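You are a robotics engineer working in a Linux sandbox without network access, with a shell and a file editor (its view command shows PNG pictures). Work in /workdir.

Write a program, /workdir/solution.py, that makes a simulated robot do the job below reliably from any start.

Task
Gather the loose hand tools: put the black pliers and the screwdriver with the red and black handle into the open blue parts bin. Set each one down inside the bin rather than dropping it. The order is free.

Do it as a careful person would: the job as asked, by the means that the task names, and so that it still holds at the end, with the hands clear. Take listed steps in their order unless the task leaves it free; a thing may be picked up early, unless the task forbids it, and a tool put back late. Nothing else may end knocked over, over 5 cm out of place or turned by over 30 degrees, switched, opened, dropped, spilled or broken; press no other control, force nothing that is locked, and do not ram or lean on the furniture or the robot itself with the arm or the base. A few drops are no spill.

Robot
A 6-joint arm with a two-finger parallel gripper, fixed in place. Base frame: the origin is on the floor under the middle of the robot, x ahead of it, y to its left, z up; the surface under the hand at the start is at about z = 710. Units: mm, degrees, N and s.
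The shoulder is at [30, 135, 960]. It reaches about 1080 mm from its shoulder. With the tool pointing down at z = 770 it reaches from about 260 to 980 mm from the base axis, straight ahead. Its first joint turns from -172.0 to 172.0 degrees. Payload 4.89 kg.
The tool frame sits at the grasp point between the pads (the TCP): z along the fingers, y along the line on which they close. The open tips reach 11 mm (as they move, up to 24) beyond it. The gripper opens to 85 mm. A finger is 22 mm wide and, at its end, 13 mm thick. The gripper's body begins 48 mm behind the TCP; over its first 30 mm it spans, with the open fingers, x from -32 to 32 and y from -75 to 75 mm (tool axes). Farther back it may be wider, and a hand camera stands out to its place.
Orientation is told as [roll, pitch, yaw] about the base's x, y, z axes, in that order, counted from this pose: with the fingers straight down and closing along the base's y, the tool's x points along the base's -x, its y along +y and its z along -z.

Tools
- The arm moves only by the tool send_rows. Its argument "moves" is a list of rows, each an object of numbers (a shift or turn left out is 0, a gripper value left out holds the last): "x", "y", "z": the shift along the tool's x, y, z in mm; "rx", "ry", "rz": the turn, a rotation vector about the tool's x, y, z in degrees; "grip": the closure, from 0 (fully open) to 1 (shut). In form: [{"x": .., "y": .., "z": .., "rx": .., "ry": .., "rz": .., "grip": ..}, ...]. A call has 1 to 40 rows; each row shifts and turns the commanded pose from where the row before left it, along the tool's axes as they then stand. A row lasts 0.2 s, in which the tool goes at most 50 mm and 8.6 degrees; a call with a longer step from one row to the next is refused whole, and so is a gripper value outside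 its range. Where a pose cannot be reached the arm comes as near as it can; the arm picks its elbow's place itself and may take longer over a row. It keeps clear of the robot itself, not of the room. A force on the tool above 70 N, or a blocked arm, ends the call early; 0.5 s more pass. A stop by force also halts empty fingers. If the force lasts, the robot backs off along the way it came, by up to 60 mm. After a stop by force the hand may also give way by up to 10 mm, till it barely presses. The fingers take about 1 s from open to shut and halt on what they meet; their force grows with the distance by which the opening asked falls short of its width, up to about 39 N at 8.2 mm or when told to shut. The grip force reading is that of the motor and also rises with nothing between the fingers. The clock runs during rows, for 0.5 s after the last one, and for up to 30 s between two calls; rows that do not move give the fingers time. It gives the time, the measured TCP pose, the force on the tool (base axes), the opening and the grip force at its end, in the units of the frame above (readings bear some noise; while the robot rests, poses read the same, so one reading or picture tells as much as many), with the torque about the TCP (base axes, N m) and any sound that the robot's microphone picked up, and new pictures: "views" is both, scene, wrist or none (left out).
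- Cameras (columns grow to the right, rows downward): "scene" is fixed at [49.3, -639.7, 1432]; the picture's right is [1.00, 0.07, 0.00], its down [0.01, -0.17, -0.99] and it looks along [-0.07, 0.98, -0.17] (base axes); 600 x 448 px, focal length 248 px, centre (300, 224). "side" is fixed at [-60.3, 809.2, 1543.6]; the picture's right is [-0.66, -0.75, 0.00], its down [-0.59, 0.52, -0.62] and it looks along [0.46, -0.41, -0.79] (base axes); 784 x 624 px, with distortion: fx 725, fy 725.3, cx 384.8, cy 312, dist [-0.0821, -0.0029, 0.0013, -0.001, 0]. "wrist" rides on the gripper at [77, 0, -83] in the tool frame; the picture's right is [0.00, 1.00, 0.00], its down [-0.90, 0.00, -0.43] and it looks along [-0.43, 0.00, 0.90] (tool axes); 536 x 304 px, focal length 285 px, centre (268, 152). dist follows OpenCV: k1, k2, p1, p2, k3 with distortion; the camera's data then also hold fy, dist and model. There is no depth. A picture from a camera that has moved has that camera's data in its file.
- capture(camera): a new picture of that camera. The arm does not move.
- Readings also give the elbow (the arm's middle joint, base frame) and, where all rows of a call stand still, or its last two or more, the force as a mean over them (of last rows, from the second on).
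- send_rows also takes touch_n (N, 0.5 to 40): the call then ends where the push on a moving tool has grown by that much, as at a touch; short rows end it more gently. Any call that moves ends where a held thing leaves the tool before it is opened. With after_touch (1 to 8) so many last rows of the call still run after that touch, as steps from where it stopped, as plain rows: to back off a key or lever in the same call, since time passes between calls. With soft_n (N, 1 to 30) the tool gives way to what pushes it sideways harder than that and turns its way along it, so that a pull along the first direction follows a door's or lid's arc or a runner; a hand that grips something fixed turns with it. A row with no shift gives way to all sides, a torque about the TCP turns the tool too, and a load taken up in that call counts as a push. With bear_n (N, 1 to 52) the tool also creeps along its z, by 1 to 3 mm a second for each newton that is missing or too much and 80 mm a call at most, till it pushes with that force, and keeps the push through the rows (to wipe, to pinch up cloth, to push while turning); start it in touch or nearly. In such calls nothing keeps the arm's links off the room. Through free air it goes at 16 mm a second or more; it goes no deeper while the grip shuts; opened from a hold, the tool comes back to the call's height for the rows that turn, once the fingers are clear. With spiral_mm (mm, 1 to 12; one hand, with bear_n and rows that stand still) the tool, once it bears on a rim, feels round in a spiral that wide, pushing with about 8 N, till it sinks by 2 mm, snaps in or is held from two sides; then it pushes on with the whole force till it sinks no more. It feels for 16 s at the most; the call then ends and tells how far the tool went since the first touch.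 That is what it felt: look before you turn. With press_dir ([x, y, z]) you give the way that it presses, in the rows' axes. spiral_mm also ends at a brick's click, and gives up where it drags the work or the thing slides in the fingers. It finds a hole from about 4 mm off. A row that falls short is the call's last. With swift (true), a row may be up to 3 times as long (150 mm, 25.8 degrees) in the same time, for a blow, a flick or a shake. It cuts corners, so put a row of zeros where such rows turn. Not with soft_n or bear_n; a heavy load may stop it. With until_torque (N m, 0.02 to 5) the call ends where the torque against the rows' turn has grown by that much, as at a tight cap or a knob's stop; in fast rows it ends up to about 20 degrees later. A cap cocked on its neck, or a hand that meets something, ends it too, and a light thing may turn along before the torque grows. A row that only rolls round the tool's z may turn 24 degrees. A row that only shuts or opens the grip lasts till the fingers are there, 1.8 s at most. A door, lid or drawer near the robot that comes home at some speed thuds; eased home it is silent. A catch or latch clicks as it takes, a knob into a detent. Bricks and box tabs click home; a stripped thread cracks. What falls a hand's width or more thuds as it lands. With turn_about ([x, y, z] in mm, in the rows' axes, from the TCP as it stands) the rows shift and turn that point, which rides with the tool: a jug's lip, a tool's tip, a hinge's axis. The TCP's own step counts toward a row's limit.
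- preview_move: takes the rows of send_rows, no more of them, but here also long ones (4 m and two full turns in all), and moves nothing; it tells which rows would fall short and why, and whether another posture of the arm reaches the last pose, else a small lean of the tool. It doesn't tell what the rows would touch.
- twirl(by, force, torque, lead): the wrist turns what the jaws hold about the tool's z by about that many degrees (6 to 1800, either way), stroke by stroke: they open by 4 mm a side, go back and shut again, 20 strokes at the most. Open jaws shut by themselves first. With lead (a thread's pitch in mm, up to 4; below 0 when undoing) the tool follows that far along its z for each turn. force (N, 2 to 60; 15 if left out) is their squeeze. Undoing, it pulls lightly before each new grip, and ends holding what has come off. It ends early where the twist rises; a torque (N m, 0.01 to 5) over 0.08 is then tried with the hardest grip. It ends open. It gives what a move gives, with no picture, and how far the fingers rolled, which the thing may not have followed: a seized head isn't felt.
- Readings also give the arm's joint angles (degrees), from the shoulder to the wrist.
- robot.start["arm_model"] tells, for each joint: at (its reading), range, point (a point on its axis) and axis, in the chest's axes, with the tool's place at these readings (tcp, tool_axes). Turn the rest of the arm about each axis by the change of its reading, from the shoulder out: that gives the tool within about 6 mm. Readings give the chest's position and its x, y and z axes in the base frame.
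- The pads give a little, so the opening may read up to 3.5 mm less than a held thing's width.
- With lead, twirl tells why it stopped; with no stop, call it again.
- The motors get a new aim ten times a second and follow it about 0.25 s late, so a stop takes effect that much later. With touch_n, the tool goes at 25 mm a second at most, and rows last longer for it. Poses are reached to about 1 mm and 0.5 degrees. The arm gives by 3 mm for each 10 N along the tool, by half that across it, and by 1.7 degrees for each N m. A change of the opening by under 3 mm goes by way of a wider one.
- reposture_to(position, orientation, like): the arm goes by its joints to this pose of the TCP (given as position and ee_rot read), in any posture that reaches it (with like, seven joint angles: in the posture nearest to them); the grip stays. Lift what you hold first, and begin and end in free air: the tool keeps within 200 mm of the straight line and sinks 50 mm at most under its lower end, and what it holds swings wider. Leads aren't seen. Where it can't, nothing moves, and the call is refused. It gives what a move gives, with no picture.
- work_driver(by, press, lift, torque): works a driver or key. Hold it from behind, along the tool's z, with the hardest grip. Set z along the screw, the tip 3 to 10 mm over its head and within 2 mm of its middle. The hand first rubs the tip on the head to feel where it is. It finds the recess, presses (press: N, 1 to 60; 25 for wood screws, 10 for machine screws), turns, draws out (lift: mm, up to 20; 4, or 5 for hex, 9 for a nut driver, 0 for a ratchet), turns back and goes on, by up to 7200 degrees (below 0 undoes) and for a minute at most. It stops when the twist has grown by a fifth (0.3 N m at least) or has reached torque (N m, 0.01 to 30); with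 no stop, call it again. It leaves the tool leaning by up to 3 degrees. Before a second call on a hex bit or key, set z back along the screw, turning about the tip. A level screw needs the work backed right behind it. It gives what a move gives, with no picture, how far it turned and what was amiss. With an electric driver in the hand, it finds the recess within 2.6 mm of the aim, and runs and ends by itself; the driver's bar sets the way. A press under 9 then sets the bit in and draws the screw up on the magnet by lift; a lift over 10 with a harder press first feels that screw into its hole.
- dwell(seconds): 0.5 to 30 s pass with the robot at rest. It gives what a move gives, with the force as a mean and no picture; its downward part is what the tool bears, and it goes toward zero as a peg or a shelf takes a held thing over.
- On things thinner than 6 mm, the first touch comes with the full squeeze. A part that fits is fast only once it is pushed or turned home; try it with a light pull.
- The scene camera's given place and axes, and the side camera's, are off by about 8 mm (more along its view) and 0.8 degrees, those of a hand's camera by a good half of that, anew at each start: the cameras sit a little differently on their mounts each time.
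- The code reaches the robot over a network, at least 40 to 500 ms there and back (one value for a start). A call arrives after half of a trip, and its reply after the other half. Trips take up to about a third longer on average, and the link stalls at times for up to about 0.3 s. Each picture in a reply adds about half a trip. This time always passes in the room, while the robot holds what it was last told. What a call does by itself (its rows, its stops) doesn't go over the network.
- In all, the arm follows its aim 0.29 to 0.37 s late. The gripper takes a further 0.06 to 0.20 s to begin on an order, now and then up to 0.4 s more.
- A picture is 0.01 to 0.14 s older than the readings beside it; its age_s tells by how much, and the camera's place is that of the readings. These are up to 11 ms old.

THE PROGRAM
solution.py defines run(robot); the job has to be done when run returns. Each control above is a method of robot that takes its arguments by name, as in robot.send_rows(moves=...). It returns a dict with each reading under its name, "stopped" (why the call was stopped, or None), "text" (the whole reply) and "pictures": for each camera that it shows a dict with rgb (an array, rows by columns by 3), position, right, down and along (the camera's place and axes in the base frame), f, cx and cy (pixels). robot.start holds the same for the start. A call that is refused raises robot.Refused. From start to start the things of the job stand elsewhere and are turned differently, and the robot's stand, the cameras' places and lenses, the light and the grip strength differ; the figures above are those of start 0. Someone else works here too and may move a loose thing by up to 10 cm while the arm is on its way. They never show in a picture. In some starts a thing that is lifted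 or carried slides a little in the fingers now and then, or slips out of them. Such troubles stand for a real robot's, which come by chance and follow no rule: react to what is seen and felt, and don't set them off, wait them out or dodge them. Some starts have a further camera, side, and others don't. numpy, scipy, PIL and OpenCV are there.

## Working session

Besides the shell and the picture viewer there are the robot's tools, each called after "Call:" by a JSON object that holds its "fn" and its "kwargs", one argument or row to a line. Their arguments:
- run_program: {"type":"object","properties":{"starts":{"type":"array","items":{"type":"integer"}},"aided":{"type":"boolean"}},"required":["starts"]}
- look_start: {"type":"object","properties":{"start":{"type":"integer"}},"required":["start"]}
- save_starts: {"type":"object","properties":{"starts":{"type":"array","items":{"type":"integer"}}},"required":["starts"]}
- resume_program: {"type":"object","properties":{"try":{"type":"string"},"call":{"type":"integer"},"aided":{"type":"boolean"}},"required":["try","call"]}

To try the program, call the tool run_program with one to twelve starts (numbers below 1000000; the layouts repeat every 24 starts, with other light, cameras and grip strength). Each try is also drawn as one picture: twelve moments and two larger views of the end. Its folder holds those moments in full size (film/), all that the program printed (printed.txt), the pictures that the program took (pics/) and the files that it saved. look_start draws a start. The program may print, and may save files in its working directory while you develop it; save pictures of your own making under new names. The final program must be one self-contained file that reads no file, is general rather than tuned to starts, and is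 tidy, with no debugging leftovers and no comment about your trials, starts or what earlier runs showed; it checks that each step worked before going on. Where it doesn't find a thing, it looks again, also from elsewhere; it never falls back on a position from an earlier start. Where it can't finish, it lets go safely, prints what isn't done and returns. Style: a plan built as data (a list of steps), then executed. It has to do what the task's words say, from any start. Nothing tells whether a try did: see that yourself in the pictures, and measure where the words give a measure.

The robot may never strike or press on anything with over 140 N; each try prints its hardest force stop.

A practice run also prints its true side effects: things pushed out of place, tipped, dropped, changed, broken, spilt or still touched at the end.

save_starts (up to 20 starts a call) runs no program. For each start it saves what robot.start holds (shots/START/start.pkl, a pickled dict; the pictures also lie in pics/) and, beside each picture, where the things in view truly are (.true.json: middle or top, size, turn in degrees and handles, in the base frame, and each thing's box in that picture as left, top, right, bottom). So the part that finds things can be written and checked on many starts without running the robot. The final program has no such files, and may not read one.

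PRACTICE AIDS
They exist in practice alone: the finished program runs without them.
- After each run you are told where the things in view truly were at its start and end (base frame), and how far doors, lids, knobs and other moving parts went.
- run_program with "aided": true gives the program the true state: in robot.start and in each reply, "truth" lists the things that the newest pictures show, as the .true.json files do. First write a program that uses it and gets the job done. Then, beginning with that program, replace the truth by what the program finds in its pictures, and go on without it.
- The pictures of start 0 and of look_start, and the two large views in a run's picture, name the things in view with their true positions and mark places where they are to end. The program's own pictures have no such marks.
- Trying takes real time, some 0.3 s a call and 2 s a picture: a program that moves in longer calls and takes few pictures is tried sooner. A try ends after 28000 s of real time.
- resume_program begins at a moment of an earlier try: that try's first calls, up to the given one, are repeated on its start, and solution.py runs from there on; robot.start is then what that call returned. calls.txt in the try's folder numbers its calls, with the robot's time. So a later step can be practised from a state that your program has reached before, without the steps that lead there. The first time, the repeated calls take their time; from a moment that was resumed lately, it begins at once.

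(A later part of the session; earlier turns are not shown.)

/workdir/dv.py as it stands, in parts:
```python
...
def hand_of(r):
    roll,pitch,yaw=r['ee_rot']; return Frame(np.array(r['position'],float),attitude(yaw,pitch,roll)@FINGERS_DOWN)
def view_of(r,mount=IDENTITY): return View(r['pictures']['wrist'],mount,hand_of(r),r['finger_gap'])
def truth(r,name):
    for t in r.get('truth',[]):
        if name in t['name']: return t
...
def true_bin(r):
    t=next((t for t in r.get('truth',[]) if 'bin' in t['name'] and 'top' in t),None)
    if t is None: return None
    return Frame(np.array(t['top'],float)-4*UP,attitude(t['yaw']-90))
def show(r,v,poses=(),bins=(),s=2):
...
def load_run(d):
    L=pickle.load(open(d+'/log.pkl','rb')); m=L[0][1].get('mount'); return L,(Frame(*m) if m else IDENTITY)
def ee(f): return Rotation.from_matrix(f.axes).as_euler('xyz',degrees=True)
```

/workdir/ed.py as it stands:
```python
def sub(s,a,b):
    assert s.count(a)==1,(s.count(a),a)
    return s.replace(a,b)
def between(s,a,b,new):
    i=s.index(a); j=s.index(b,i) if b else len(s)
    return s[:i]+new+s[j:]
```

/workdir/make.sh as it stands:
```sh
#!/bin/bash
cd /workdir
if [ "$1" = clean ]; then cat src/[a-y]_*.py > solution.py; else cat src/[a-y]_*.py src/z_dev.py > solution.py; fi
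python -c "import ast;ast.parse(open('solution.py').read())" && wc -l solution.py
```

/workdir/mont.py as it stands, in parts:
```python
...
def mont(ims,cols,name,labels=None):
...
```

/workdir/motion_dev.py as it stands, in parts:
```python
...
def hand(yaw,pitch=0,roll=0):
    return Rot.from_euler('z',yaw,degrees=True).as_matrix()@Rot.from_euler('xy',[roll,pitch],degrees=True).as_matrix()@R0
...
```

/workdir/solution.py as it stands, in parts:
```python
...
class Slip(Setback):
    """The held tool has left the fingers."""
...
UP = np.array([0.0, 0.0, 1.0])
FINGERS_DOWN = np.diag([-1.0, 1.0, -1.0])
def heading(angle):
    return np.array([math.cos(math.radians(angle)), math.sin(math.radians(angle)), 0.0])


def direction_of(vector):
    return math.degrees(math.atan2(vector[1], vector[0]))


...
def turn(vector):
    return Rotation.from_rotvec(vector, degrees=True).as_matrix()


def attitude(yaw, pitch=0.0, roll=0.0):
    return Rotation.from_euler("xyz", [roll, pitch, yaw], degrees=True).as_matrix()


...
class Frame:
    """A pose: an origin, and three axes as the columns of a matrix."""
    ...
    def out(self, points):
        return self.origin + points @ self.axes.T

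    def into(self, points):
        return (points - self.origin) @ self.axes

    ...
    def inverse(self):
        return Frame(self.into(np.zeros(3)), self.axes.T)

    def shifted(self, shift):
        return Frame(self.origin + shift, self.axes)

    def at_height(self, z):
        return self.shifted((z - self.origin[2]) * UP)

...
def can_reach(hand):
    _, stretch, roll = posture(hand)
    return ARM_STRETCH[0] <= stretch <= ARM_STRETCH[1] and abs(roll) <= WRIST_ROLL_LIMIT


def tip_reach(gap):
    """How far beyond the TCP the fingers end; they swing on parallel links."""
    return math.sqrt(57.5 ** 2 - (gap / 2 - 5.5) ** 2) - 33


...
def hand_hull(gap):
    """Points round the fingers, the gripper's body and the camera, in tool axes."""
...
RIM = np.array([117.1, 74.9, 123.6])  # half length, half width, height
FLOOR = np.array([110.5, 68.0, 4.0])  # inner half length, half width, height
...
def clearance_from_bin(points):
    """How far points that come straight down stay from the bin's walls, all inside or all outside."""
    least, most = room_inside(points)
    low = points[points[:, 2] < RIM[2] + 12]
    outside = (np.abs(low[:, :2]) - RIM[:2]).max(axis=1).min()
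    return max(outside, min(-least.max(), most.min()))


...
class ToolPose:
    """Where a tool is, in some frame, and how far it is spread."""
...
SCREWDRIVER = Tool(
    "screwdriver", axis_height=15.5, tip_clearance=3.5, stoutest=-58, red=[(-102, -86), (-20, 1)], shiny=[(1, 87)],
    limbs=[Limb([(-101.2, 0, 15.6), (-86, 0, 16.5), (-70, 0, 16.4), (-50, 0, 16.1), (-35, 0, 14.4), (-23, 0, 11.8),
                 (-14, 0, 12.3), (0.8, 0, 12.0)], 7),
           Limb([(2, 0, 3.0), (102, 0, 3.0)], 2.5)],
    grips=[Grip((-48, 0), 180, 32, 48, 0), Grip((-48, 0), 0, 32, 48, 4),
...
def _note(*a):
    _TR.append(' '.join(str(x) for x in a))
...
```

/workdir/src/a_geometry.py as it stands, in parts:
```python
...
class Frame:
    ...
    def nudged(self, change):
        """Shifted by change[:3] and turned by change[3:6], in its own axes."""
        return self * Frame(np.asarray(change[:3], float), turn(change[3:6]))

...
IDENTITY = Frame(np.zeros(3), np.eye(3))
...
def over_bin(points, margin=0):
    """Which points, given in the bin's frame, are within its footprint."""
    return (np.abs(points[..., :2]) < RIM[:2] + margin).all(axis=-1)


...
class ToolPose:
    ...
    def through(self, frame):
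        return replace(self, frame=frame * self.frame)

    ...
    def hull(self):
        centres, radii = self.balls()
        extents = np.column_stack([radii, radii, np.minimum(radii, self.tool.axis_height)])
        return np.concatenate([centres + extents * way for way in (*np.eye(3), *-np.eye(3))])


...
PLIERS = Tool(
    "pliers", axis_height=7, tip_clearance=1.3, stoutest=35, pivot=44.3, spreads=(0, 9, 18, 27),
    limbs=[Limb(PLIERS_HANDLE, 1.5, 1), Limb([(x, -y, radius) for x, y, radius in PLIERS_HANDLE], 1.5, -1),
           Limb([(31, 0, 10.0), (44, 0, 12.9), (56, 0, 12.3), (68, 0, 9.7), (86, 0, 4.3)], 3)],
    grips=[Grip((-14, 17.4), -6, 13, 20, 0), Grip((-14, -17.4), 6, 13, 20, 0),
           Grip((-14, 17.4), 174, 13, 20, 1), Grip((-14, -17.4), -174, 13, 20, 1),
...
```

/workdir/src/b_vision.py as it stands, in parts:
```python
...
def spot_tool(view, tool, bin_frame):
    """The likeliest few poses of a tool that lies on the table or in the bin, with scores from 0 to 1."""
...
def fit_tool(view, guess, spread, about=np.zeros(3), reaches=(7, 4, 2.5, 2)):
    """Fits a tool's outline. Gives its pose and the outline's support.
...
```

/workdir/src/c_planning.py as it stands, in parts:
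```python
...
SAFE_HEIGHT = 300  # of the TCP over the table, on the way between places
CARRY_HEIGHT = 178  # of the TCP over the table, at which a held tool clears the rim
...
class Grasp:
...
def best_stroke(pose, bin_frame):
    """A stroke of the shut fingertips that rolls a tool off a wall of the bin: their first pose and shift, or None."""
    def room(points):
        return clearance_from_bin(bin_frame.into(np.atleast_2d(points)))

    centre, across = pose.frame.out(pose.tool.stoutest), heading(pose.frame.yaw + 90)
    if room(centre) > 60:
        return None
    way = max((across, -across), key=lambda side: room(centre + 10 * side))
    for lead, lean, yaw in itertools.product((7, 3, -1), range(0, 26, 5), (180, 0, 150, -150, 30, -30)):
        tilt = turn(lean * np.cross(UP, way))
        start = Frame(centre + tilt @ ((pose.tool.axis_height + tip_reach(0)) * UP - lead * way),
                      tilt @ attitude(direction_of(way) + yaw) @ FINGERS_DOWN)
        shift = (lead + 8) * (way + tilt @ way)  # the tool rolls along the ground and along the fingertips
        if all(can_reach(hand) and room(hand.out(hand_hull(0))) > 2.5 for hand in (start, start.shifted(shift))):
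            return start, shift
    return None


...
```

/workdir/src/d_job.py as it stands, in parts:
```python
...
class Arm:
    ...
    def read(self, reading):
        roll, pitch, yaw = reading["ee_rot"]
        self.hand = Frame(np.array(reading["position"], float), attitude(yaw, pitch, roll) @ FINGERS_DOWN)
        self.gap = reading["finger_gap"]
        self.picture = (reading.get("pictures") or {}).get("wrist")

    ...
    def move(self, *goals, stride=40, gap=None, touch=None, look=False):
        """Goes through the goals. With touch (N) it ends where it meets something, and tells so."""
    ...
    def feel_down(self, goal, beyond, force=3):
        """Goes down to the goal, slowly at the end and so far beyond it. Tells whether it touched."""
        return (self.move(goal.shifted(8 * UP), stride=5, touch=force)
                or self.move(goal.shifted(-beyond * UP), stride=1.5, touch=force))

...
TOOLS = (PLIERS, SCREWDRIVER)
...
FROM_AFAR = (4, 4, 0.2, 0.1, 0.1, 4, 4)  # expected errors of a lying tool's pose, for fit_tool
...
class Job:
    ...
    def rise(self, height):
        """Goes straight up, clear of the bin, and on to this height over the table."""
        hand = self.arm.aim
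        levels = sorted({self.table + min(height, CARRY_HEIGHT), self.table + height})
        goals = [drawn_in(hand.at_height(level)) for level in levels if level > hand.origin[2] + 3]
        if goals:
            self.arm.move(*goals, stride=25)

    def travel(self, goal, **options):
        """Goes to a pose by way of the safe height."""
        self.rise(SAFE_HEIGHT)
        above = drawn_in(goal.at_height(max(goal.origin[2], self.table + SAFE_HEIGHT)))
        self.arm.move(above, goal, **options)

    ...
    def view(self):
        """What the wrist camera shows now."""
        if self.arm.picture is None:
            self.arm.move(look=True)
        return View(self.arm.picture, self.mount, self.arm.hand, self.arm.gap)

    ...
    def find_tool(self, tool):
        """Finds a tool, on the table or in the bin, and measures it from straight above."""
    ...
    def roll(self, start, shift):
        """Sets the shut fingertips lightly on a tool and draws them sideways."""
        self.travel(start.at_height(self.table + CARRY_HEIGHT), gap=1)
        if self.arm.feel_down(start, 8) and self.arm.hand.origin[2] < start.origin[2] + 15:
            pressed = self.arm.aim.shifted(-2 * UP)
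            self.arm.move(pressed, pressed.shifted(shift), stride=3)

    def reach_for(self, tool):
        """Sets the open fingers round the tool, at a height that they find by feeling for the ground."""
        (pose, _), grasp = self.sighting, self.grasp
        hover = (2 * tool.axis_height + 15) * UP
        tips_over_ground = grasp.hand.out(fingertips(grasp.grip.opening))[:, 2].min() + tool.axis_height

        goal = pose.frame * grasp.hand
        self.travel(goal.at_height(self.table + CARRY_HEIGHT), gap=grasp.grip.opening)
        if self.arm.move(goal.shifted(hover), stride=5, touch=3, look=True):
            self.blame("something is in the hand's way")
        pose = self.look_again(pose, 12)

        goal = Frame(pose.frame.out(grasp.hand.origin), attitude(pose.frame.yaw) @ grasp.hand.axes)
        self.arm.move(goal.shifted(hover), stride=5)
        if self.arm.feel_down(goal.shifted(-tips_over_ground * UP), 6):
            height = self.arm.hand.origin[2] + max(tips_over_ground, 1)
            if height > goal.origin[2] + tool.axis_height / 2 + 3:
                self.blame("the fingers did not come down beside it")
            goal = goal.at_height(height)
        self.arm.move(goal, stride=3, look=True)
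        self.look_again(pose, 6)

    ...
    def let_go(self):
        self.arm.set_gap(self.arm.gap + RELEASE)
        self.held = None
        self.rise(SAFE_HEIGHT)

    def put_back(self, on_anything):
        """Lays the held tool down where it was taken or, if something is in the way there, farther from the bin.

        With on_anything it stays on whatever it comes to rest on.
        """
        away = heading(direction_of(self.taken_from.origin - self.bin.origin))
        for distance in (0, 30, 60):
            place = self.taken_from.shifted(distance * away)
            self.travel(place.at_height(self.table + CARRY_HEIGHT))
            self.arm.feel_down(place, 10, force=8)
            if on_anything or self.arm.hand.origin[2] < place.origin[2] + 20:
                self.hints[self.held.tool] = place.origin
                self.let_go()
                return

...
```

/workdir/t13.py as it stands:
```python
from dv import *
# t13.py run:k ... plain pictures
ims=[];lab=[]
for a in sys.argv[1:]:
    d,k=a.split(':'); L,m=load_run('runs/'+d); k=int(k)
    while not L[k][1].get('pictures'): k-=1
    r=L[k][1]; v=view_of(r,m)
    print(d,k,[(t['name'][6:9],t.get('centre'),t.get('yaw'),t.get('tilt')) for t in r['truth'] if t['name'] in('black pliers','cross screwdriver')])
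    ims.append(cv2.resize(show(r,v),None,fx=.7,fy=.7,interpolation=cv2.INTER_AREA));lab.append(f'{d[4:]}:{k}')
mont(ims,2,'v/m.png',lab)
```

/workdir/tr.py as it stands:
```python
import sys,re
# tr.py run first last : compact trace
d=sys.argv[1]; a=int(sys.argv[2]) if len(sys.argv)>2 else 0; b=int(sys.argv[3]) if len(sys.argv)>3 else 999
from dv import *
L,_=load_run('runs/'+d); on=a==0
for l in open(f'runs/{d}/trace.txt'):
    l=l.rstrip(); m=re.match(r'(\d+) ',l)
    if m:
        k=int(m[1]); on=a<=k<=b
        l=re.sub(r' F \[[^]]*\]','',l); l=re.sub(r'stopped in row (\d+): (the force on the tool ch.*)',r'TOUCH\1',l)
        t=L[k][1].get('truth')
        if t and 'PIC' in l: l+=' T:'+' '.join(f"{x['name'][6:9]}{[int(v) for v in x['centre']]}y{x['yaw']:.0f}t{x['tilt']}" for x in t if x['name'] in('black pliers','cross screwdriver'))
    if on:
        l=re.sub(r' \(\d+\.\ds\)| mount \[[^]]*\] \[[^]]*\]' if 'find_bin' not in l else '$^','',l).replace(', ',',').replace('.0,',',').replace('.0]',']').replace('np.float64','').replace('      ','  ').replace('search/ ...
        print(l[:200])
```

```bash
cd /workdir && python - <<'E'
from ed import *
s=open('src/c_planning.py').read()
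s=sub(s,"if room(centre) > 60:","if room(centre) > 42:")
open('src/c_planning.py','w').write(s)
s=open('src/d_job.py').read()
s=sub(s,"pressed.shifted(shift), stride=3)","pressed.shifted(shift), stride=3, touch=4)")
s=sub(s,"""            pressed = self.arm.aim.shifted(-2 * UP)
            self.arm.move(pressed, pressed.shifted(shift), stride=3, touch=4)
""","""            self.arm.move(self.arm.aim.shifted(-1.5 * UP))
            self.arm.move(self.arm.aim.shifted(shift), stride=3, touch=5)
""")
s=sub(s,"feel_down(goal.shifted(-tips_over_ground * UP), 6)","feel_down(goal.shifted(-tips_over_ground * UP), 10)")
s=sub(s,"""            self.arm.feel_down(place, 10, force=8)
            if on_anything or self.arm.hand.origin[2] < place.origin[2] + 20:
""","""            touched = self.arm.feel_down(place, 25, force=8)
            if touched and (on_anything or self.arm.hand.origin[2] < place.origin[2] + 20):
""")
open('src/d_job.py','w').write(s)
E
cat > fault2.py <<'E'

# ---- fault injection (development only): lay the screwdriver against a wall
_Job2=Job
class Job(_Job2):
    def __init__(s,r):
        super().__init__(r); s.todo=['out','in']
    def shove(s,pose,way,dist):
        c=pose.frame.out(np.array([-48.,0,0]))
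        for lean,yaw in itertools.product((0,10,20,25,30),(90,-90,0,180)):
            tilt=turn(-lean*np.cross(UP,way)); ax=tilt@attitude(direction_of(way)+yaw)@FINGERS_DOWN
            h=Frame(c-way*(16+19)-(15.5-9)*UP+tilt@UP*tip_reach(0),ax)
            if can_reach(h) and can_reach(h.shifted(way*dist)) and can_reach(h.at_height(s.table+CARRY_HEIGHT)) and all(clearance_from_bin(s.bin.into(q.out(hand_hull(0))))>0 for q in (h,h.shifted(way*dist))): break
        else:
            print('NO SHOVE'); return
        s.travel(h.at_height(s.table+CARRY_HEIGHT),gap=1); s.arm.move(h,stride=6,touch=5); s.arm.move(h.shifted(way*dist),stride=1.5,touch=2); s.arm.move(h); s.rise(SAFE_HEIGHT)
    def line_up(s):
        if s.held.tool is SCREWDRIVER and 'out' in s.todo:
            s.todo.remove('out')
            opts=[]
            for n,half in ((0,RIM[0]),(90,RIM[1]),(180,RIM[0]),(270,RIM[1])):
                for e in (90,-90):
                    fr=s.bin*Frame(heading(n)*(half+72)+15.5*UP+heading(n+e)*48,attitude(n+e))
                    h=fr*s.held.frame.inverse()
                    if can_reach(h) and can_reach(h.at_height(s.table+SAFE_HEIGHT)) and clearance_from_bin(s.bin.into(h.out(hand_hull(40))))>2: opts.append((n,fr,h))
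            if opts:
                n,fr,h=min(opts,key=lambda o:np.linalg.norm(o[1].origin-s.taken_from.origin))
                s.travel(h.at_height(s.table+CARRY_HEIGHT))
                if s.arm.feel_down(h,20):
                    s.let_go(); way=-s.bin.axes@heading(n); print('LAID',n); _note('LAID',n)
                    s.shove(ToolPose(SCREWDRIVER,fr),way,62)
                    s.hints[SCREWDRIVER]=fr.origin
                raise Slip('injected')
        return super().line_up()
    def set_down(s,tool):
        super().set_down(tool)
        if tool is SCREWDRIVER and 'in' in s.todo:
            s.todo.remove('in'); s.find_tool(tool); pose=s.sighting[0]
            y=s.bin.into(pose.frame.out(tool.stoutest))[1]; way=(1 if y>0 else -1)*s.bin.axes[:,1]
            s.shove(pose,way,FLOOR[1]-abs(y)-16+4)
            s.fallen.add(tool); raise Slip('injected in')
_bp=build_plan
def build_plan(job):
    p=_bp(job); return [p[0],p[2]]
E
./make.sh && cat fault2.py >> solution.py && python -c "import ast;ast.parse(open('solution.py').read())"
```

```text
1350 solution.py
```

Call:
{"fn": "run_program", "kwargs": {
  "starts": [86,87,88,89],
  "aided": true
}}

```text
start 86: the program ran to its end; ended at 373 s after 106 calls; force stops 0; side effects: none; picture: runs/019_start86/film.png
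truly, at the start (base frame, mm): black pliers middle [642.0, 641.0, 717.0], turned -120.0 degrees; parts bin top [303.0, 732.0, 714.0], turned -16.0 degrees; cross screwdriver middle [408.0, 474.0, 725.0], turned 6.0 degrees; marker pen middle [163.0, 516.0, 719.0], turned -45.0 degrees; parts bin middle [303.0, 732.0, 772.0], turned -16.0 degrees
truly, at the end (base frame, mm): black pliers middle [642.0, 641.0, 717.0], turned -120.0 degrees; parts bin top [303.0, 732.0, 714.0], turned -16.0 degrees; cross screwdriver middle [315.0, 646.0, 768.0], turned -67.0 degrees; parts bin middle [303.0, 732.0, 772.0], turned -16.0 degrees; marker pen middle [163.0, 516.0, 719.0], turned -45.0 degrees; pliers handle middle [654.0, 625.0, 717.0], turned to -0.0 degrees (shut 0.0, open 30.0); blue circuit board middle [686.0, 598.0, 714.0], turned 31.0 degrees; cut cable tie middle [684.0, 786.0, 711.0]; laptop charging plug middle [698.0, 581.0, 722.0], turned 117.0 degrees; cut cable tie middle [699.0, 782.0, 711.0]
truly, parts that move: pliers handle turns from 0 (shut) to 30 (open) degrees: -0 at the start, -0 to -0 on the way, -0 at the end; orange box lid turns from 0 (shut) to 120 (open) degrees: 2 at the start, 2 to 2 on the way, 2 at the end; space bar slides from 0 (shut) to 2 (open) mm: -0 at the start, -0 to -0 on the way, -0 at the end
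Trying to put the screwdriver into the bin: it is no longer where it was seen.
LAID 0
Trying to put the screwdriver into the bin: injected.
Trying to put the screwdriver into the bin: it slipped out of the fingers.
Trying to put the screwdriver into the bin: it slipped out of the fingers.
Trying to put the screwdriver into the bin: it is no longer where it was seen.
Trying to put the screwdriver into the bin: it is no longer where it was seen.
Trying to put the screwdriver into the bin: it is no longer where it was seen.
Trying to put the screwdriver into the bin: it is no longer where it was seen.
Trying to put the screwdriver into the bin: it is no longer where it was seen.
Trying to put the screwdriver into the bin: it is no longer where it was seen.
Not done: pliers not in the bin.
Not done: screwdriver not in the bin.

start 87: the program ran to its end; ended at 355 s after 92 calls; force stops 0; side effects: none; picture: runs/019_start87/film.png
truly, at the start (base frame, mm): black pliers middle [642.0, 641.0, 717.0], turned -120.0 degrees; parts bin top [240.0, 776.0, 714.0], turned -73.0 degrees; cross screwdriver middle [314.0, 433.0, 725.0], turned 79.0 degrees; marker pen middle [163.0, 516.0, 719.0], turned -45.0 degrees; parts bin middle [240.0, 776.0, 772.0], turned -73.0 degrees
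truly, at the end (base frame, mm): black pliers middle [642.0, 641.0, 717.0], turned -120.0 degrees; parts bin top [240.0, 777.0, 714.0], turned -72.0 degrees; cross screwdriver middle [236.0, 762.0, 726.0], turned -147.0 degrees; parts bin middle [240.0, 777.0, 772.0], turned -72.0 degrees; marker pen middle [163.0, 516.0, 719.0], turned -45.0 degrees
truly, parts that move: space bar slides from 0 (shut) to 2 (open) mm: -0 at the start, -0 to -0 on the way, -0 at the end; pliers handle turns from 0 (shut) to 30 (open) degrees: -0 at the start, -0 to -0 on the way, -0 at the end; orange box lid turns from 0 (shut) to 120 (open) degrees: 2 at the start, 2 to 2 on the way, 2 at the end
Trying to put the screwdriver into the bin: it is no longer where it was seen.
Trying to put the screwdriver into the bin: it slipped out of the fingers.
LAID 90
Trying to put the screwdriver into the bin: injected.
Trying to put the screwdriver into the bin: it slipped out of the fingers.
NO SHOVE
Trying to put the screwdriver into the bin: injected in.
Not done: pliers not in the bin.
Done: screwdriver set down in the bin.

start 88: the program ran to its end; ended at 383 s after 103 calls; force stops 0; side effects: marker was pushed out of place; picture: runs/019_start88/film.png
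truly, at the start (base frame, mm): black pliers middle [606.0, 605.0, 717.0], turned -120.0 degrees; parts bin top [264.0, 758.0, 714.0], turned 159.0 degrees; cross screwdriver middle [328.0, 513.0, 725.0], turned 49.0 degrees; space bar middle [678.0, 376.0, 731.0], slid to -0.0 (shut 0.0, open 2.0); black laptop middle [718.0, 360.0, 720.0], turned -60.0 degrees; laptop charging plug middle [663.0, 545.0, 722.0], turned 117.0 degrees; pliers handle middle [619.0, 590.0, 717.0], turned to -0.0 degrees (shut 0.0, open 30.0); blue circuit board middle [650.0, 563.0, 714.0], turned 31.0 degrees; black laptop lid middle [854.0, 439.0, 858.0], turned to 107.0 degrees (shut 0.0, open 105.0); marker pen middle [127.0, 481.0, 719.0], turned -45.0 degrees; laptop charging cord middle [694.0, 636.0, 716.0]
truly, at the end (base frame, mm): black pliers middle [606.0, 605.0, 717.0], turned -120.0 degrees; parts bin top [264.0, 758.0, 714.0], turned 159.0 degrees; cross screwdriver middle [135.0, 437.0, 718.0], turned 3.0 degrees; marker pen middle [112.0, 400.0, 718.0], turned 18.0 degrees; parts bin middle [264.0, 758.0, 772.0], turned 159.0 degrees
truly, parts that move: space bar slides from 0 (shut) to 2 (open) mm: -0 at the start, -0 to -0 on the way, -0 at the end; pliers handle turns from 0 (shut) to 30 (open) degrees: -0 at the start, -0 to -0 on the way, -0 at the end; black laptop lid turns from 0 (shut) to 105 (open) degrees: 107 at the start, 107 to 107 on the way, 107 at the end; orange box lid turns from 0 (shut) to 120 (open) degrees: 2 at the start, 2 to 2 on the way, 2 at the end
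Trying to put the screwdriver into the bin: it slipped out of the fingers.
LAID 180
Trying to put the screwdriver into the bin: injected.
Trying to put the screwdriver into the bin: it slipped out of the fingers.
Trying to put the screwdriver into the bin: the fingers did not come down beside it.
Trying to put the screwdriver into the bin: the fingers did not come down beside it.
Trying to put the screwdriver into the bin: the fingers did not come down beside it.
Trying to put the screwdriver into the bin: the fingers did not come down beside it.
Trying to put the screwdriver into the bin: the fingers did not come down beside it.
Trying to put the screwdriver into the bin: the fingers did not come down beside it.
Trying to put the screwdriver into the bin: the fingers did not come down beside it.
Not done: pliers not in the bin.
Not done: screwdriver not in the bin.

start 89: the program ran to its end; ended at 296 s after 69 calls; force stops 0; side effects: none; picture: runs/019_start89/film.png
truly, at the start (base frame, mm): black pliers middle [571.0, 641.0, 717.0], turned -120.0 degrees; parts bin top [294.0, 819.0, 714.0], turned -180.0 degrees; cross screwdriver middle [300.0, 324.0, 725.0], turned -64.0 degrees; space bar middle [643.0, 412.0, 731.0], slid to -0.0 (shut 0.0, open 2.0); black laptop middle [682.0, 396.0, 720.0], turned -60.0 degrees; black laptop lid middle [818.0, 474.0, 858.0], turned to 107.0 degrees (shut 0.0, open 105.0); laptop charging plug middle [627.0, 581.0, 722.0], turned 117.0 degrees; blue circuit board middle [615.0, 599.0, 714.0], turned 31.0 degrees; pliers handle middle [583.0, 625.0, 717.0], turned to -0.0 degrees (shut 0.0, open 30.0); laptop power button middle [828.0, 318.0, 731.0], slid to -0.0 (shut 0.0, open 2.0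); laptop charging cord middle [658.0, 672.0, 716.0]; laptop adapter middle [778.0, 660.0, 720.0], turned -47.0 degrees
truly, at the end (base frame, mm): black pliers middle [571.0, 641.0, 717.0], turned -120.0 degrees; parts bin top [294.0, 820.0, 714.0], turned -180.0 degrees; cross screwdriver middle [303.0, 819.0, 729.0], turned 100.0 degrees; parts bin middle [294.0, 820.0, 772.0], turned -180.0 degrees; marker pen middle [92.0, 516.0, 719.0], turned -45.0 degrees
truly, parts that move: space bar slides from 0 (shut) to 2 (open) mm: -0 at the start, -0 to -0 on the way, -0 at the end; black laptop lid turns from 0 (shut) to 105 (open) degrees: 107 at the start, 107 to 107 on the way, 107 at the end; pliers handle turns from 0 (shut) to 30 (open) degrees: -0 at the start, -0 to -0 on the way, -0 at the end; laptop power button slides from 0 (shut) to 2 (open) mm: -0 at the start, -0 to -0 on the way, -0 at the end; orange box lid turns from 0 (shut) to 120 (open) degrees: 2 at the start, 2 to 2 on the way, 2 at the end
LAID 180
Trying to put the screwdriver into the bin: injected.
NO SHOVE
Trying to put the screwdriver into the bin: injected in.
Not done: pliers not in the bin.
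Done: screwdriver set down in the bin.
```

```bash
cd /workdir && grep -n -e best_stroke -e RECOVER -e LAID runs/019_start8[6-9]/trace.txt | cut -c1-140 | sed 's/runs.019_//;s/trace.txt//;s/<run_path>.//' | uniq -f1; python tr.py 019_start88 30 62 | grep -v -e spot_tool -e fit_bin -e 'sup 0\.[0-4]' | cut -c1-190
```

```text
start86/:26:RECOVER Setback: it is no longer where it was seen
start86/:56:LAID 0
start86/:62:RECOVER Slip: injected
start86/:83:RECOVER Slip: it slipped out of the fingers
start86/:129:RECOVER Setback: it is no longer where it was seen
start87/:50:RECOVER Slip: it slipped out of the fingers
start87/:78:LAID 90
start87/:84:RECOVER Slip: injected
start87/:106:RECOVER Slip: it slipped out of the fingers
start87/:152:RECOVER Slip: injected in
start88/:43:RECOVER Slip: it slipped out of the fingers
start88/:73:LAID 180
start88/:79:RECOVER Slip: injected
start88/:110:RECOVER Slip: it slipped out of the fingers
start88/:131:RECOVER Setback: the fingers did not come down beside it
start88/:142:      best_stroke None (0.0s)
start88/:148:RECOVER Setback: the fingers did not come down beside it
start88/:193:      best_stroke None (0.0s)
start88/:199:RECOVER Setback: the fingers did not come down beside it
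start88/:210:      best_stroke None (0.0s)
start88/:216:RECOVER Setback: the fingers did not come down beside it
start88/:227:      best_stroke None (0.0s)
start88/:233:RECOVER Setback: the fingers did not come down beside it
start89/:51:LAID 180
start89/:57:RECOVER Slip: injected
start89/:120:RECOVER Slip: injected in
30 pick_up/set_gap 99.6 err [-0.5,0.7,0.1] [294.3,478.5,737.2] [-0.1,-0.1,49.9] gap 32.9 37.1 j -0.5
31 pick_up 102.9 err [-0.6,1.3,-0.1] [294.2,479.1,888.9] [-0.1,0,49.9] gap 32.9 36.2 j -0.5 PIC T:pli[606,605,717]y-120t0 scr[324,516,877]y51t2
  fit_tool sd [325.3,515.4,876.9] [-0.1,2.1,50.1] sp 0.0 sup 0.93 inhand [47.8,-0.4,-12] [0,2.1,0.2]
32 set_down/set_down/line_up/travel/rise 105.5 err [0.2,1.4,-0.1] [295,479.2,1010.9] [-0.1,0,49.9] gap 32.9 37.0 j -0.5
33 set_down/set_down/line_up/travel 109.5 err [-0.4,0.8,-1.2] [199,583.7,887.9] [0.1,-2,-21.1] gap 32.9 37.1 j 85.6
34 set_down/set_down/line_up/feel_down 116.5 err [-0.2,1.3,-0.3] [199.3,584.4,745] [0.1,-2,-21.1] gap 32.9 37.0 j 85.6
35 set_down/set_down/line_up/feel_down 118.5 err [-0.2,1.5,0] [199.3,584.5,737.4] [0.1,-2,-21.1] gap 32.9 37.0 j 85.6  TOUCH7
36 set_down/set_down/line_up/let_go/set_gap 119.8 err [-0.2,1.5,0] [199.3,584.5,737.4] [0.1,-2,-21.1] gap 40.1 0.0 j 85.6
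37 set_down/set_down/line_up/let_go/rise 123.4 err [-0.3,-1.3,0.1] [199.2,581.7,1011.1] [0.1,-2,-21.1] gap 40.1 0.1 j 85.5
LAID 180
38 set_down/set_down/line_up/shove/travel 130.2 err [-1,1.2,1.5] [184.5,547.7,890.5] [-10.1,0,158.8] gap 0.0 28.6 j -95.7
39 set_down/set_down/line_up/shove 137.1 err [-0.4,1.1,1] [185.4,547.3,744.3] [-10.1,0,158.8] gap 0.0 28.7 j -95.9
40 set_down/set_down/line_up/shove 141.8 err [-12.7,-30,0] [194.1,571.2,743.3] [-10.1,0,158.8] gap 0.0 29.2 j -95.5  TOUCH20
41 set_down/set_down/line_up/shove 143.2 err [-12.5,-29.7,0.3] [185.5,547.1,744.2] [-10.1,0,159.3] gap 0.0 28.2 j -96.4
42 set_down/set_down/line_up/shove/rise 146.6 err [-14.3,-29.9,0.2] [183.9,547.3,1011.2] [-10.1,0,159.3] gap 0.0 28.6 j -96.2
RECOVER <run_path>.Slip: injected
43 find_tool/look 150.9 err [-12.9,-29.5,0.2] [259.5,614.2,1010.9] [-0.3,17.1,71.9] gap 85.1 0.1 j -10.2 PIC T:pli[606,605,717]y-120t0 scr[243,567,725]y-46t0
  fit_tool sd [243,568.2,726.4] [-0,-0,-47.2] sp 0.0 sup 0.95 inhand [37,2.9,-286.2] [14.9,8.5,-118]
  fit_tool sd [243,568.2,726.4] [-0,-0,-47.2] sp 0.0 sup 0.95 inhand [37,2.9,-286.2] [14.9,8.5,-118]
  best_grasp (-48,0) sk 180 op 48 [-37.6,-3.7,17.9] [-10,-30,180] cost 12.5
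44 reach_for/travel 158.8 err [-13.9,-28.3,1.1] [213.9,594.8,889.9] [-9.8,-30.1,132.9] gap 48.4 0.0 j -74.3
45 reach_for 164.0 err [-11.7,-29.2,0.5] [216.4,593.1,790.3] [-9.8,-30.1,132.9] gap 48.4 0.0 j -74.7 PIC T:pli[606,605,717]y-120t0 scr[243,567,725]y-46t0
  fit_tool sd [245.2,563.6,729] [-0,0.5,-47.7] sp 0.0 sup 0.96 inhand [-66.4,4.5,-32] [-10.9,-29.2,-175.1]
46 reach_for 166.0 err [-11.8,-28.9,1] [218.2,589,793.8] [-9.9,-30.1,132.4] gap 48.4 0.0 j -74.6
47 reach_for/feel_down 169.0 err [-12.6,-28.8,0.3] [217,589,750.8] [-9.9,-30.1,132.4] gap 48.4 0.0 j -74.5
48 reach_for/feel_down 171.8 err [-11.7,-28.7,0] [218,589,738.4] [-9.8,-30.1,132.3] gap 48.4 0.0 j -74.6  TOUCH11
49 reach_for 173.4 err [-11.4,-28.4,-1] [218,589.2,741.5] [-9.9,-30.1,132.4] gap 48.4 0.0 j -74.6 PIC T:pli[606,605,717]y-120t0 scr[243,567,725]y-46t0
  fit_tool sd [246.5,561.3,728.8] [-0,0.5,-47.9] sp 0.0 sup 0.94 inhand [-40.8,-3.8,8.5] [-11.2,-29.2,-174.7]
50 pick_up/set_gap 175.2 err [-11.3,-27.8,-1] [218.1,589.8,741.5] [-10.2,-29.8,132.6] gap 32.8 37.1 j -74.5
51 pick_up 178.6 err [-11.5,-29,-0.2] [218,588.8,889.5] [-10.2,-29.8,132.6] gap 32.8 36.5 j -74.5 PIC T:pli[606,605,717]y-120t0 scr[244,567,874]y-48t0
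  fit_tool sd [246.7,562,876.8] [0.2,-0.2,-49.2] sp 0.0 sup 0.67 inhand [-40.3,-4.5,7.8] [-10.6,-29.8,-176.2]
  fit_tool sd [247.7,559.1,881.1] [0.7,-10.5,-50.4] sp 0.0 sup 0.60 inhand [-40.6,-4.1,13] [-10.7,-40.2,-175.2]
  best_placement tool [0,1,19.5] [-10,0,15] hand [-37.2,-11,32.9] [1.5,-29.7,-169.1] cost 1.7
52 set_down/set_down/line_up/line_up/carry 185.5 err [0,0,0] [229.3,625.5,908.5] [14.3,-7.4,65.2] gap 0.2 26.7 j -8.3  stopped in row 13: the held thing left the tool; the command
RECOVER <run_path>.Slip: it slipped out of the fingers
53 find_tool/look/rise 187.7 err [0.9,0.1,0.7] [230.2,625.6,1011.7] [14.3,-7.4,65.2] gap 0.2 27.2 j -8.4
54 find_tool/look 190.1 err [-0.7,-0.1,-1.1] [241.1,673,1009.7] [0.3,17,75] gap 85.0 0.1 j -9.8 PIC T:pli[606,605,717]y-120t0 scr[135,437,718]y3t173
55 find_tool/look 196.6 err [0.5,0.3,0.8] [242.5,578.1,1130.2] [0,17.1,-75.2] gap 85.0 0.0 j 130.8 PIC T:pli[606,605,717]y-120t0 scr[135,437,718]y3t173
56 find_tool/look 204.6 err [-1.4,-0.8,0.4] [107.9,476.4,1011.3] [-0.1,16.9,83.9] gap 85.0 0.1 j -13.2 PIC T:pli[606,605,717]y-120t0 scr[135,437,718]y3t173
  fit_tool sd [137.1,437.1,726.5] [0,-0,2.6] sp 0.0 sup 0.86 inhand [48.4,-32.8,-283] [16.7,-2.4,-81.7]
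  best_grasp (-48,0) sk 180 op 48 [-48,0,11.5] [0,0,180] cost 4.3
57 reach_for/travel 211.4 err [-0,-1.1,-0.5] [89.6,434.1,888.3] [0,0,-177.8] gap 48.5 0.1 j -114.1
58 reach_for 216.8 err [-1,-0.7,-0] [88.5,434.9,784] [0,0,-177.8] gap 48.5 0.0 j -113.9 PIC T:pli[606,605,717]y-120t0 scr[135,437,718]y3t173
  fit_tool sd [136.1,437,726.5] [-0,0.3,2.4] sp 0.0 sup 0.99 inhand [-47.7,-0.3,-57.5] [-0,0.3,-179.8]
59 reach_for 218.6 err [-1.4,-0.7,-0.1] [87.4,434.9,784.2] [0,0,-177.8] gap 48.5 0.0 j -113.8
60 reach_for/feel_down 221.3 err [-0.5,0.1,0] [88.6,435.7,747.4] [0.1,0,-177.8] gap 48.5 0.2 j -113.8  TOUCH10
RECOVER <run_path>.Setback: the fingers did not come down beside it
61 recover/recover/rise 223.7 err [-0.8,-1,-0.2] [88.3,434.6,888.8] [0,0,-177.8] gap 48.5 0.2 j -113.9
62 find_tool/look/rise 225.9 err [-2.8,-0.9,0.2] [86.3,434.7,1011.3] [0,0,-177.8] gap 48.5 0.1 j -113.6
```

```bash
cd /workdir && python tr.py 019_start86 46 70 | grep -E 'RECOVER|best_grasp|left the|find_tool/look.*T:' | cut -c1-200; python t13.py 019_start88:56 019_start88:58 019_start86:100 019_start86:105
```

```text
47 find_tool/look 172.4 err [-0.2,-0.3,0.6] [280.2,604.8,1010.3] [0,16.9,69.9] gap 85.1 0.1 j -10.2 PIC T:pli[642,641,717]y-120t0 scr[295,537,725]y-41t0
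  best_grasp (-48,0) sk 180 op 48 [-39.5,-3.5,18.2] [-10,-25,180] cost 11.7
56 set_down/set_down/line_up/line_up/carry 205.4 err [0,0,0] [315.2,766.9,889.3] [-10.1,-24.9,90.6] gap 0.0 20.7 j -26.5 PIC stopped in row 11: the held thing left the tool; the command T:pli[642,641,
RECOVER <run_path>.Slip: it slipped out of the fingers
58 find_tool/look 211.6 err [-0.2,-1.3,0.3] [275.1,796.5,1010.7] [0,16.7,141.7] gap 85.2 0.0 j -70.8 PIC T:pli[642,641,717]y-120t0 scr[315,646,768]y-67t31
  best_grasp (-48,0) sk 180 op 48 [-53.9,1.5,16.2] [5,20,180] cost 9.4
RECOVER <run_path>.Setback: it is no longer where it was seen
67 find_tool/look 241.7 err [1.4,-1.6,-0.6] [264.7,762.2,1009] [0,17,141.8] gap 85.3 0.1 j -70.9 PIC T:pli[642,641,717]y-120t0 scr[315,646,768]y-67t31
  best_grasp (-48,0) sk 180 op 48 [-51.6,0,13.6] [0,15,180] cost 7.6
019_start88 56 [('pli', [606.0, 605.0, 717.0], -120.0, 0), ('scr', [135.0, 437.0, 718.0], 3.0, 173)]
019_start88 58 [('pli', [606.0, 605.0, 717.0], -120.0, 0), ('scr', [135.0, 437.0, 718.0], 3.0, 173)]
019_start86 99 [('pli', [642.0, 641.0, 717.0], -120.0, 0), ('scr', [315.0, 646.0, 768.0], -67.0, 31)]
019_start86 105 [('pli', [642.0, 641.0, 717.0], -120.0, 0), ('scr', [315.0, 646.0, 768.0], -67.0, 31)]
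```

View /workdir/v/m.png

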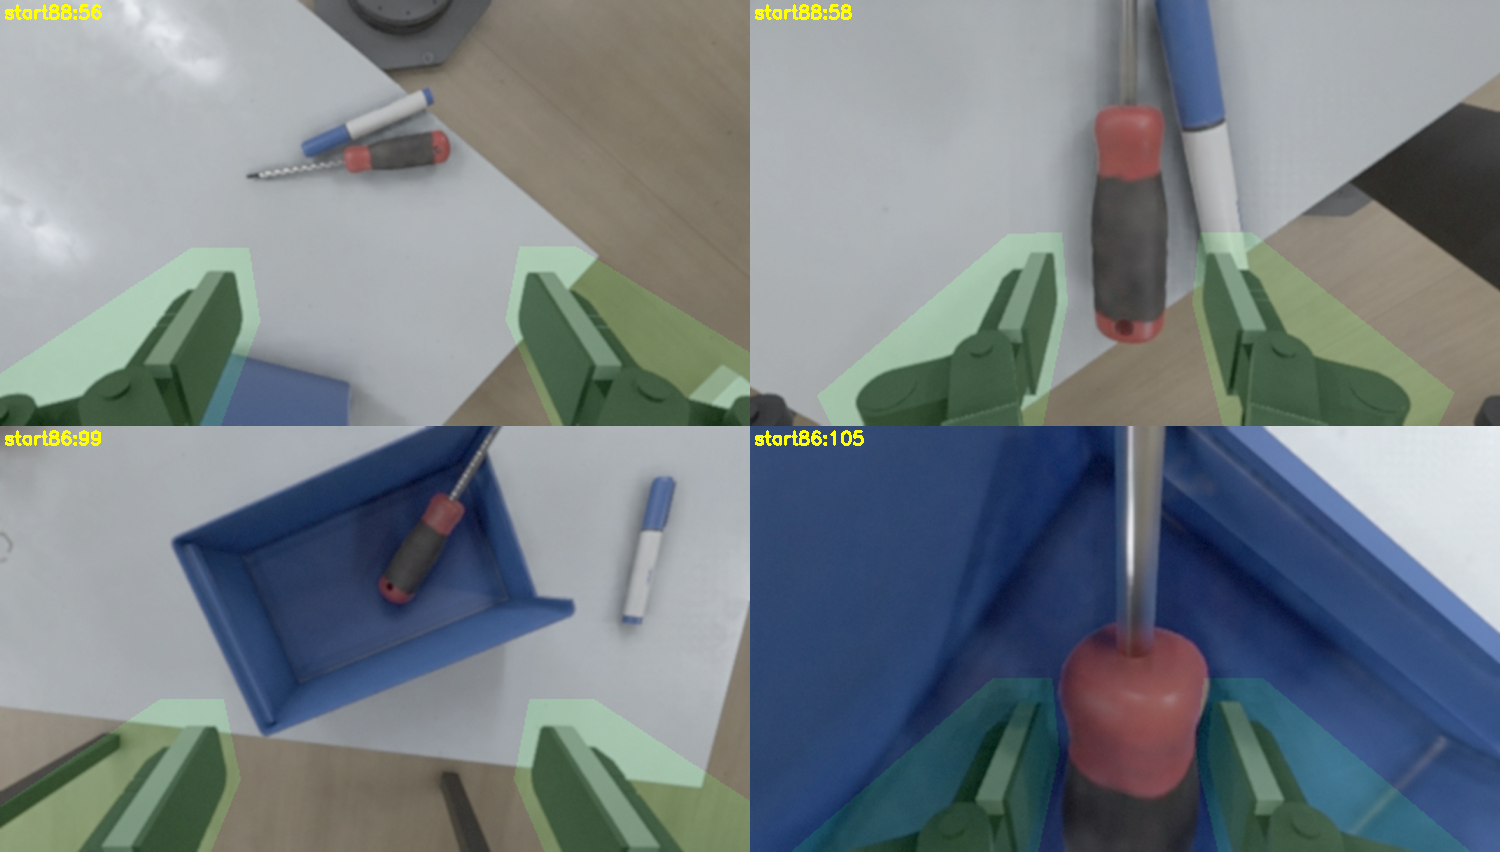

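```bash
cd /workdir && cat > t17.py <<'E'
from dv import *
tot=0;n=0
for run in sys.argv[1:]:
    try: L,m=load_run('runs/'+run)
    except Exception: continue
    n+=1; b=None; picks=0
    for k,(tag,r) in enumerate(L):
        b=true_bin(r) or b
        if tag=='pick_up/set_gap': g=r['finger_gap']; h0=hand_of(r); tot+=1
        if r.get('stopped') and 'held thing left' in r['stopped']:
            h=hand_of(r); tool=SCREWDRIVER if 25<g<40 else PLIERS
            t=next((truth(q,tool.name) for _,q in L[k+1:] if truth(q,tool.name)),None)
            if t is None or b is None: continue
            c=np.array(t['centre'],float); q=b.into(c)
            print(run[1:3]+run[9:],tool.name[:2],tag.split('/')[-1][:5],'h%.0f'%(h.origin[2]-710),'went%.0f'%np.linalg.norm((c-h.origin)[:2]),'IN' if over_bin(q) else 'out%.0f'%(np.abs(q[:2])-RIM[:2]).max(),'z%.0f'%q[2],end=' | ')
print(n,'runs',tot,'picks')
E
python t17.py $(ls runs | grep -E '^0(09|1[0-9])')
```

```text
091 sc pick_ h176 went67 out177 z8 | 0918 sc carry h177 went128 out142 z8 | 0918 sc rise h178 went74 out139 z15 | 0918 sc pick_ h103 went47 out140 z15 | 0918 sc pick_ h178 went54 out134 z12 | 1011 pl pick_ h99 went19 out320 z7 | 106 pl pick_ h127 went22 out187 z7 | 106 sc carry h179 went88 out68 z15 | 1137 pl pick_ h108 went15 out231 z7 | 1146 pl pick_ h136 went23 out242 z7 | 1271 pl carry h177 went106 out29 z7 | 1271 sc pick_ h115 went55 out155 z15 | 1346 sc carry h180 went52 out11 z15 | 1350 sc pick_ h113 went28 IN z15 | 1353 pl pick_ h165 went14 IN z11 | 1353 pl feel_ h44 went44 IN z11 | 1355 pl pick_ h107 went16 out114 z7 | 1355 pl pick_ h108 went7 out118 z7 | 1358 pl pick_ h103 went16 out211 z7 | 1358 sc pick_ h178 went139 out212 z8 | 1358 sc pick_ h169 went32 out215 z8 | 1673 pl feel_ h51 went32 IN z11 | 1673 sc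 pick_ h131 went42 out169 z15 | 1673 sc pick_ h177 went29 out82 z15 | 1673 sc pick_ h113 went38 out93 z15 | 1673 sc carry h179 went102 out126 z15 | 1674 sc pick_ h177 went36 IN z16 | 1674 sc pick_ h120 went46 IN z12 | 1674 sc pick_ h120 went45 IN z12 | 1674 sc pick_ h166 went39 IN z12 | 1674 sc pick_ h162 went41 IN z12 | 1675 pl pick_ h143 went21 out172 z7 | 1676 pl pick_ h179 went33 out135 z7 | 1677 sc pick_ h136 went40 out90 z15 | 1678 sc carry h178 went38 out125 z11 | 1678 sc carry h177 went193 out231 z8 | 1678 sc pick_ h119 went44 out233 z8 | 1679 pl pick_ h48 went5 out50 z7 | 1782 sc pick_ h128 went41 out75 z15 | 1782 sc pick_ h106 went45 out79 z15 | 1782 sc pick_ h111 went49 IN z19 | 1783 pl carry h177 went120 out162 z7 | 1783 pl pick_ h107 went29 out164 z7 | 1783 pl rise h176 went30 out210 z7 | 1783 sc pick_ h125 went51 IN z19 | 1783 sc pick_ h116 went49 IN z19 | 1884 pl pick_ h129 went18 out102 z7 | 1884 pl pick_ h156 went15 out137 z8 | 1884 sc pick_ h104 went47 out75 z15 | 1884 sc carry h180 went78 out68 z12 | 1884 sc pick_ h96 went30 out77 z12 | 1884 sc pick_ h106 went37 out78 z12 | 1886 sc pick_ h178 went45 IN z19 | 1986 sc pick_ h120 went38 out73 z15 | 1986 sc carry h179 went121 IN z58 | 1987 sc pick_ h130 went44 out249 z8 | 1987 sc pick_ h111 went25 out89 z12 | 1988 sc pick_ h112 went46 out88 z15 | 1988 sc carry h198 went211 out229 z8 | 62 runs 216 picks
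```

```bash
cd /workdir && cat >> src/b_vision.py <<'E'
def fit_leaning(view, level):
    """Fits a tool that looks like the level one but leans on something, with one end on the ground."""
    ray, fits = view.camera.origin - level.frame.origin, []
    for pitch in (12, -12, 24, -24, 36, -36):
        guess = replace(level, frame=level.frame.nudged([0, 0, 0, 0, pitch, 0]))
        lift = level.hull()[:, 2].min() - guess.hull()[:, 2].min()
        fits.append(fit_tool(view, guess.through(IDENTITY.shifted(ray * lift / ray[2])), LEANING,
                             reaches=(16, 10, 6, 4, 2.5, 2)))
    return max(fits, key=lambda fit: fit[1])


E
cat > t18.py <<'E'
from dv import *
import dv
dv.LEANING=(10,6,3,3,3,5,5)
ims=[];lab=[]
for a in sys.argv[1:]:
    d,k=a.split(':'); L,m=load_run('runs/'+d); k=int(k)
    while not L[k][1].get('pictures'): k-=1
    r=L[k][1]; v=view_of(r,m); b=next(b for b in (true_bin(q) for _,q in L[k::-1]) if b is not None)
    for tool in TOOLS:
        t=truth(r,tool.name)
        if t is None or t['centre'][2]<737: continue
        print(a,tool.name,'true',t['centre'],t['yaw'],t['tilt']); best=(None,0)
        for rough,sc in spot_tool(v,tool,b):
            p,s=fit_tool(v,rough,FROM_AFAR); q,u=fit_leaning(v,rough)
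            print(f'   sc {sc:.2f} level {s:.2f} {p.frame.origin} {p.frame.yaw:.0f} lean {u:.2f}',q.frame.origin,ee(q.frame),round(q.spread),'low %.0f'%(q.hull()[:,2].min()-710))
            if u>best[1]: best=(q,u)
        ims.append(show(r,v,[best[0]]));lab.append(a)
mont(ims,2,'v/m.png',lab)
E
python t18.py 016_start75:72 016_start75:74 016_start75:141 016_start76:33 016_start76:35 016_start76:94 016_start76:108 019_start86:58 019_start86:99
```

```text
016_start75:72 screwdriver true [335.0, 331.0, 877.0] 100.0 0
   sc 0.32 level 0.29 [335.2 359.2 725.5] 111 lean 0.44 [337.5 365.8 735.8] [ -1.1  13.6 104.9] 0 low -0
   sc 0.30 level 0.17 [342.8 141.8 725.5] -89 lean 0.44 [331.2 145.2 749.2] [  4.3  24.2 -79.5] 0 low -4
   sc 0.29 level 0.30 [333.4 320.9 725.5] 94 lean 0.42 [326.9 332.1 795.9] [ -2.9 -24.7 100.2] 0 low 35
016_start75:74 screwdriver true [304.0, 731.0, 769.0] 142.0 37
   sc 0.74 level 0.44 [370.3 670.  725.5] -43 lean 0.44 [371.4 670.4 760.2] [ -0.6  42.8 -45.9] 0 low -20
   sc 0.72 level 0.50 [293.9 739.4 729.5] 146 lean 0.87 [304.9 727.6 770. ] [ -0.5  31.5 143.9] 0 low 6
   sc 0.41 level 0.33 [418.1 749.9 729.5] 52 lean 0.33 [416.7 750.5 733.5] [-1.4 12.  53.1] 0 low 0
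016_start75:141 screwdriver true [298.0, 737.0, 767.0] 143.0 36
   sc 0.47 level 0.39 [363.3 684.8 725.5] -41 lean 0.44 [366.8 682.9 741.5] [ -0.9 -15.7 -40.7] 0 low -7
   sc 0.44 level 0.41 [284.8 759.5 729.5] 159 lean 0.61 [292.2 723.  791.7] [ -4.9 -27.5 173.6] 0 low 27
   sc 0.39 level 0.14 [306.7 665.6 725.5] -134 lean 0.25 [333.9 667.6 770. ] [  -6.6  -34.  -118.6] 0 low -3
016_start76:33 pliers true [618.0, 594.0, 870.0] -122.0 0
   sc 0.40 level 0.19 [630.  557.4 717. ] 67 lean 0.34 [623.9 535.5 787. ] [ 4.2 25.1 71.9] 6 low 37
   sc 0.40 level 0.20 [648.9 578.2 717. ] -134 lean 0.34 [642.6 563.7 773.6] [  -6.    34.2 -142.7] 8 low 13
   sc 0.38 level 0.24 [559.  634.9 717. ] -122 lean 0.38 [559.5 607.5 758.5] [  -9.6   41.8 -140.1] -19 low -11
016_start76:35 pliers true [404.0, 532.0, 765.0] 165.0 149
   sc 0.77 level 0.63 [425.6 530.  721. ] -17 lean 0.88 [406.1 539.4 764.4] [  2.  -35.7 -14. ] 1 low 2
   sc 0.47 level 0.36 [359.7 546.8 721. ] 167 lean 0.39 [357.6 553.4 777.3] [  3.6 -20.7 163.3] -2 low 33
   sc 0.40 level 0.32 [639.7 480.8 717. ] -141 lean 0.28 [615.  480.  736.8] [  -4.2   -0.9 -140.4] -4 low 18
016_start76:94 pliers true [405.0, 535.0, 764.0] 166.0 149
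   sc 0.76 level 0.56 [433. 533. 721.] -15 lean 0.85 [408.1 542.1 763.5] [  9.5 -38.1 -12.8] 2 low -4
   sc 0.53 level 0.36 [344.6 510.1 721.1] 148 lean 0.45 [345.2 516.1 758.1] [ -3.  -11.8 144.9] 22 low 26
   sc 0.38 level 0.33 [640.2 480.6 717. ] -141 lean 0.34 [616.9 488.  745.9] [  -7.2   -9.3 -145.6] -3 low 16
016_start76:94 screwdriver true [335.0, 499.0, 763.0] -51.0 37
   sc 0.77 level 0.67 [340.3 492.7 729.5] -51 lean 0.87 [335.  506.8 774. ] [ -1.6 -32.6 -47.3] 0 low 3
   sc 0.71 level 0.38 [275.7 573.5 729.5] 128 lean 0.48 [282.4 571.5 775.1] [  2.2 -34.2 126.2] 0 low 2
   sc 0.35 level 0.18 [357.2 585.6 729.5] 72 lean 0.25 [363.4 575.1 764.5] [  1.9 -26.2  65.5] 0 low 1
016_start76:108 pliers true [405.0, 535.0, 764.0] 166.0 149
   sc 0.52 level 0.46 [436.2 592.4 717.1] 18 lean 0.65 [408.1 543.9 761.8] [  6.6 -35.  -19.7] 0 low -1
   sc 0.40 level 0.40 [380.9 575.6 721. ] -170 lean 0.48 [371.3 561.1 732. ] [ -12.    14.7 -179.4] -6 low -4
   sc 0.29 level 0.28 [711.7 549.7 717. ] -141 lean 0.44 [688.1 551.3 718.9] [  -6.1  -15.4 -154.6] 23 low -20
016_start76:108 screwdriver true [337.0, 502.0, 763.0] -52.0 26
   sc 0.13 level 0.11 [675.5 755.3 725.5] 28 lean 0.40 [616.3 727.7 737.3] [ -3.6 -11.8  42.6] 0 low -5
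   sc 0.13 level 0.12 [585.3 703.1 725.5] -136 lean 0.41 [566.9 675.6 739.1] [  -4.    -7.5 -129.4] 0 low 3
   sc 0.10 level 0.02 [572.1 768.1 725.5] 166 lean 0.08 [522.6 706.6 743.9] [ -1.5  22.  166.2] 0 low -6
019_start86:58 screwdriver true [315.0, 646.0, 768.0] -67.0 31
   sc 0.71 level 0.58 [313.7 636.3 729.6] -70 lean 0.81 [312.3 650.3 785.7] [ -0.6 -32.1 -69. ] 0 low 15
   sc 0.69 level 0.42 [278.9 733.4 729.5] 108 lean 0.54 [279.3 747.1 786.4] [  2.3 -34.7 106.1] 0 low 12
   sc 0.35 level 0.21 [294.7 555.4 725.5] -99 lean 0.32 [310.3 562.7 731.2] [  3.1   8.8 -89.3] 0 low 3
019_start86:99 screwdriver true [315.0, 646.0, 768.0] -67.0 31
   sc 0.76 level 0.50 [315.6 636.7 729.6] -69 lean 0.74 [313.2 643.4 772.8] [ -0.1 -22.3 -69.8] 0 low 15
   sc 0.71 level 0.39 [278.5 733.6 729.5] 110 lean 0.52 [279.5 730.1 780.3] [ -0.9 -33.5 111.6] 0 low 8
   sc 0.33 level 0.20 [347.6 725.  729.5] 64 lean 0.26 [351.4 730.2 768.9] [-3.8 33.5 58.4] 0 low 1
```

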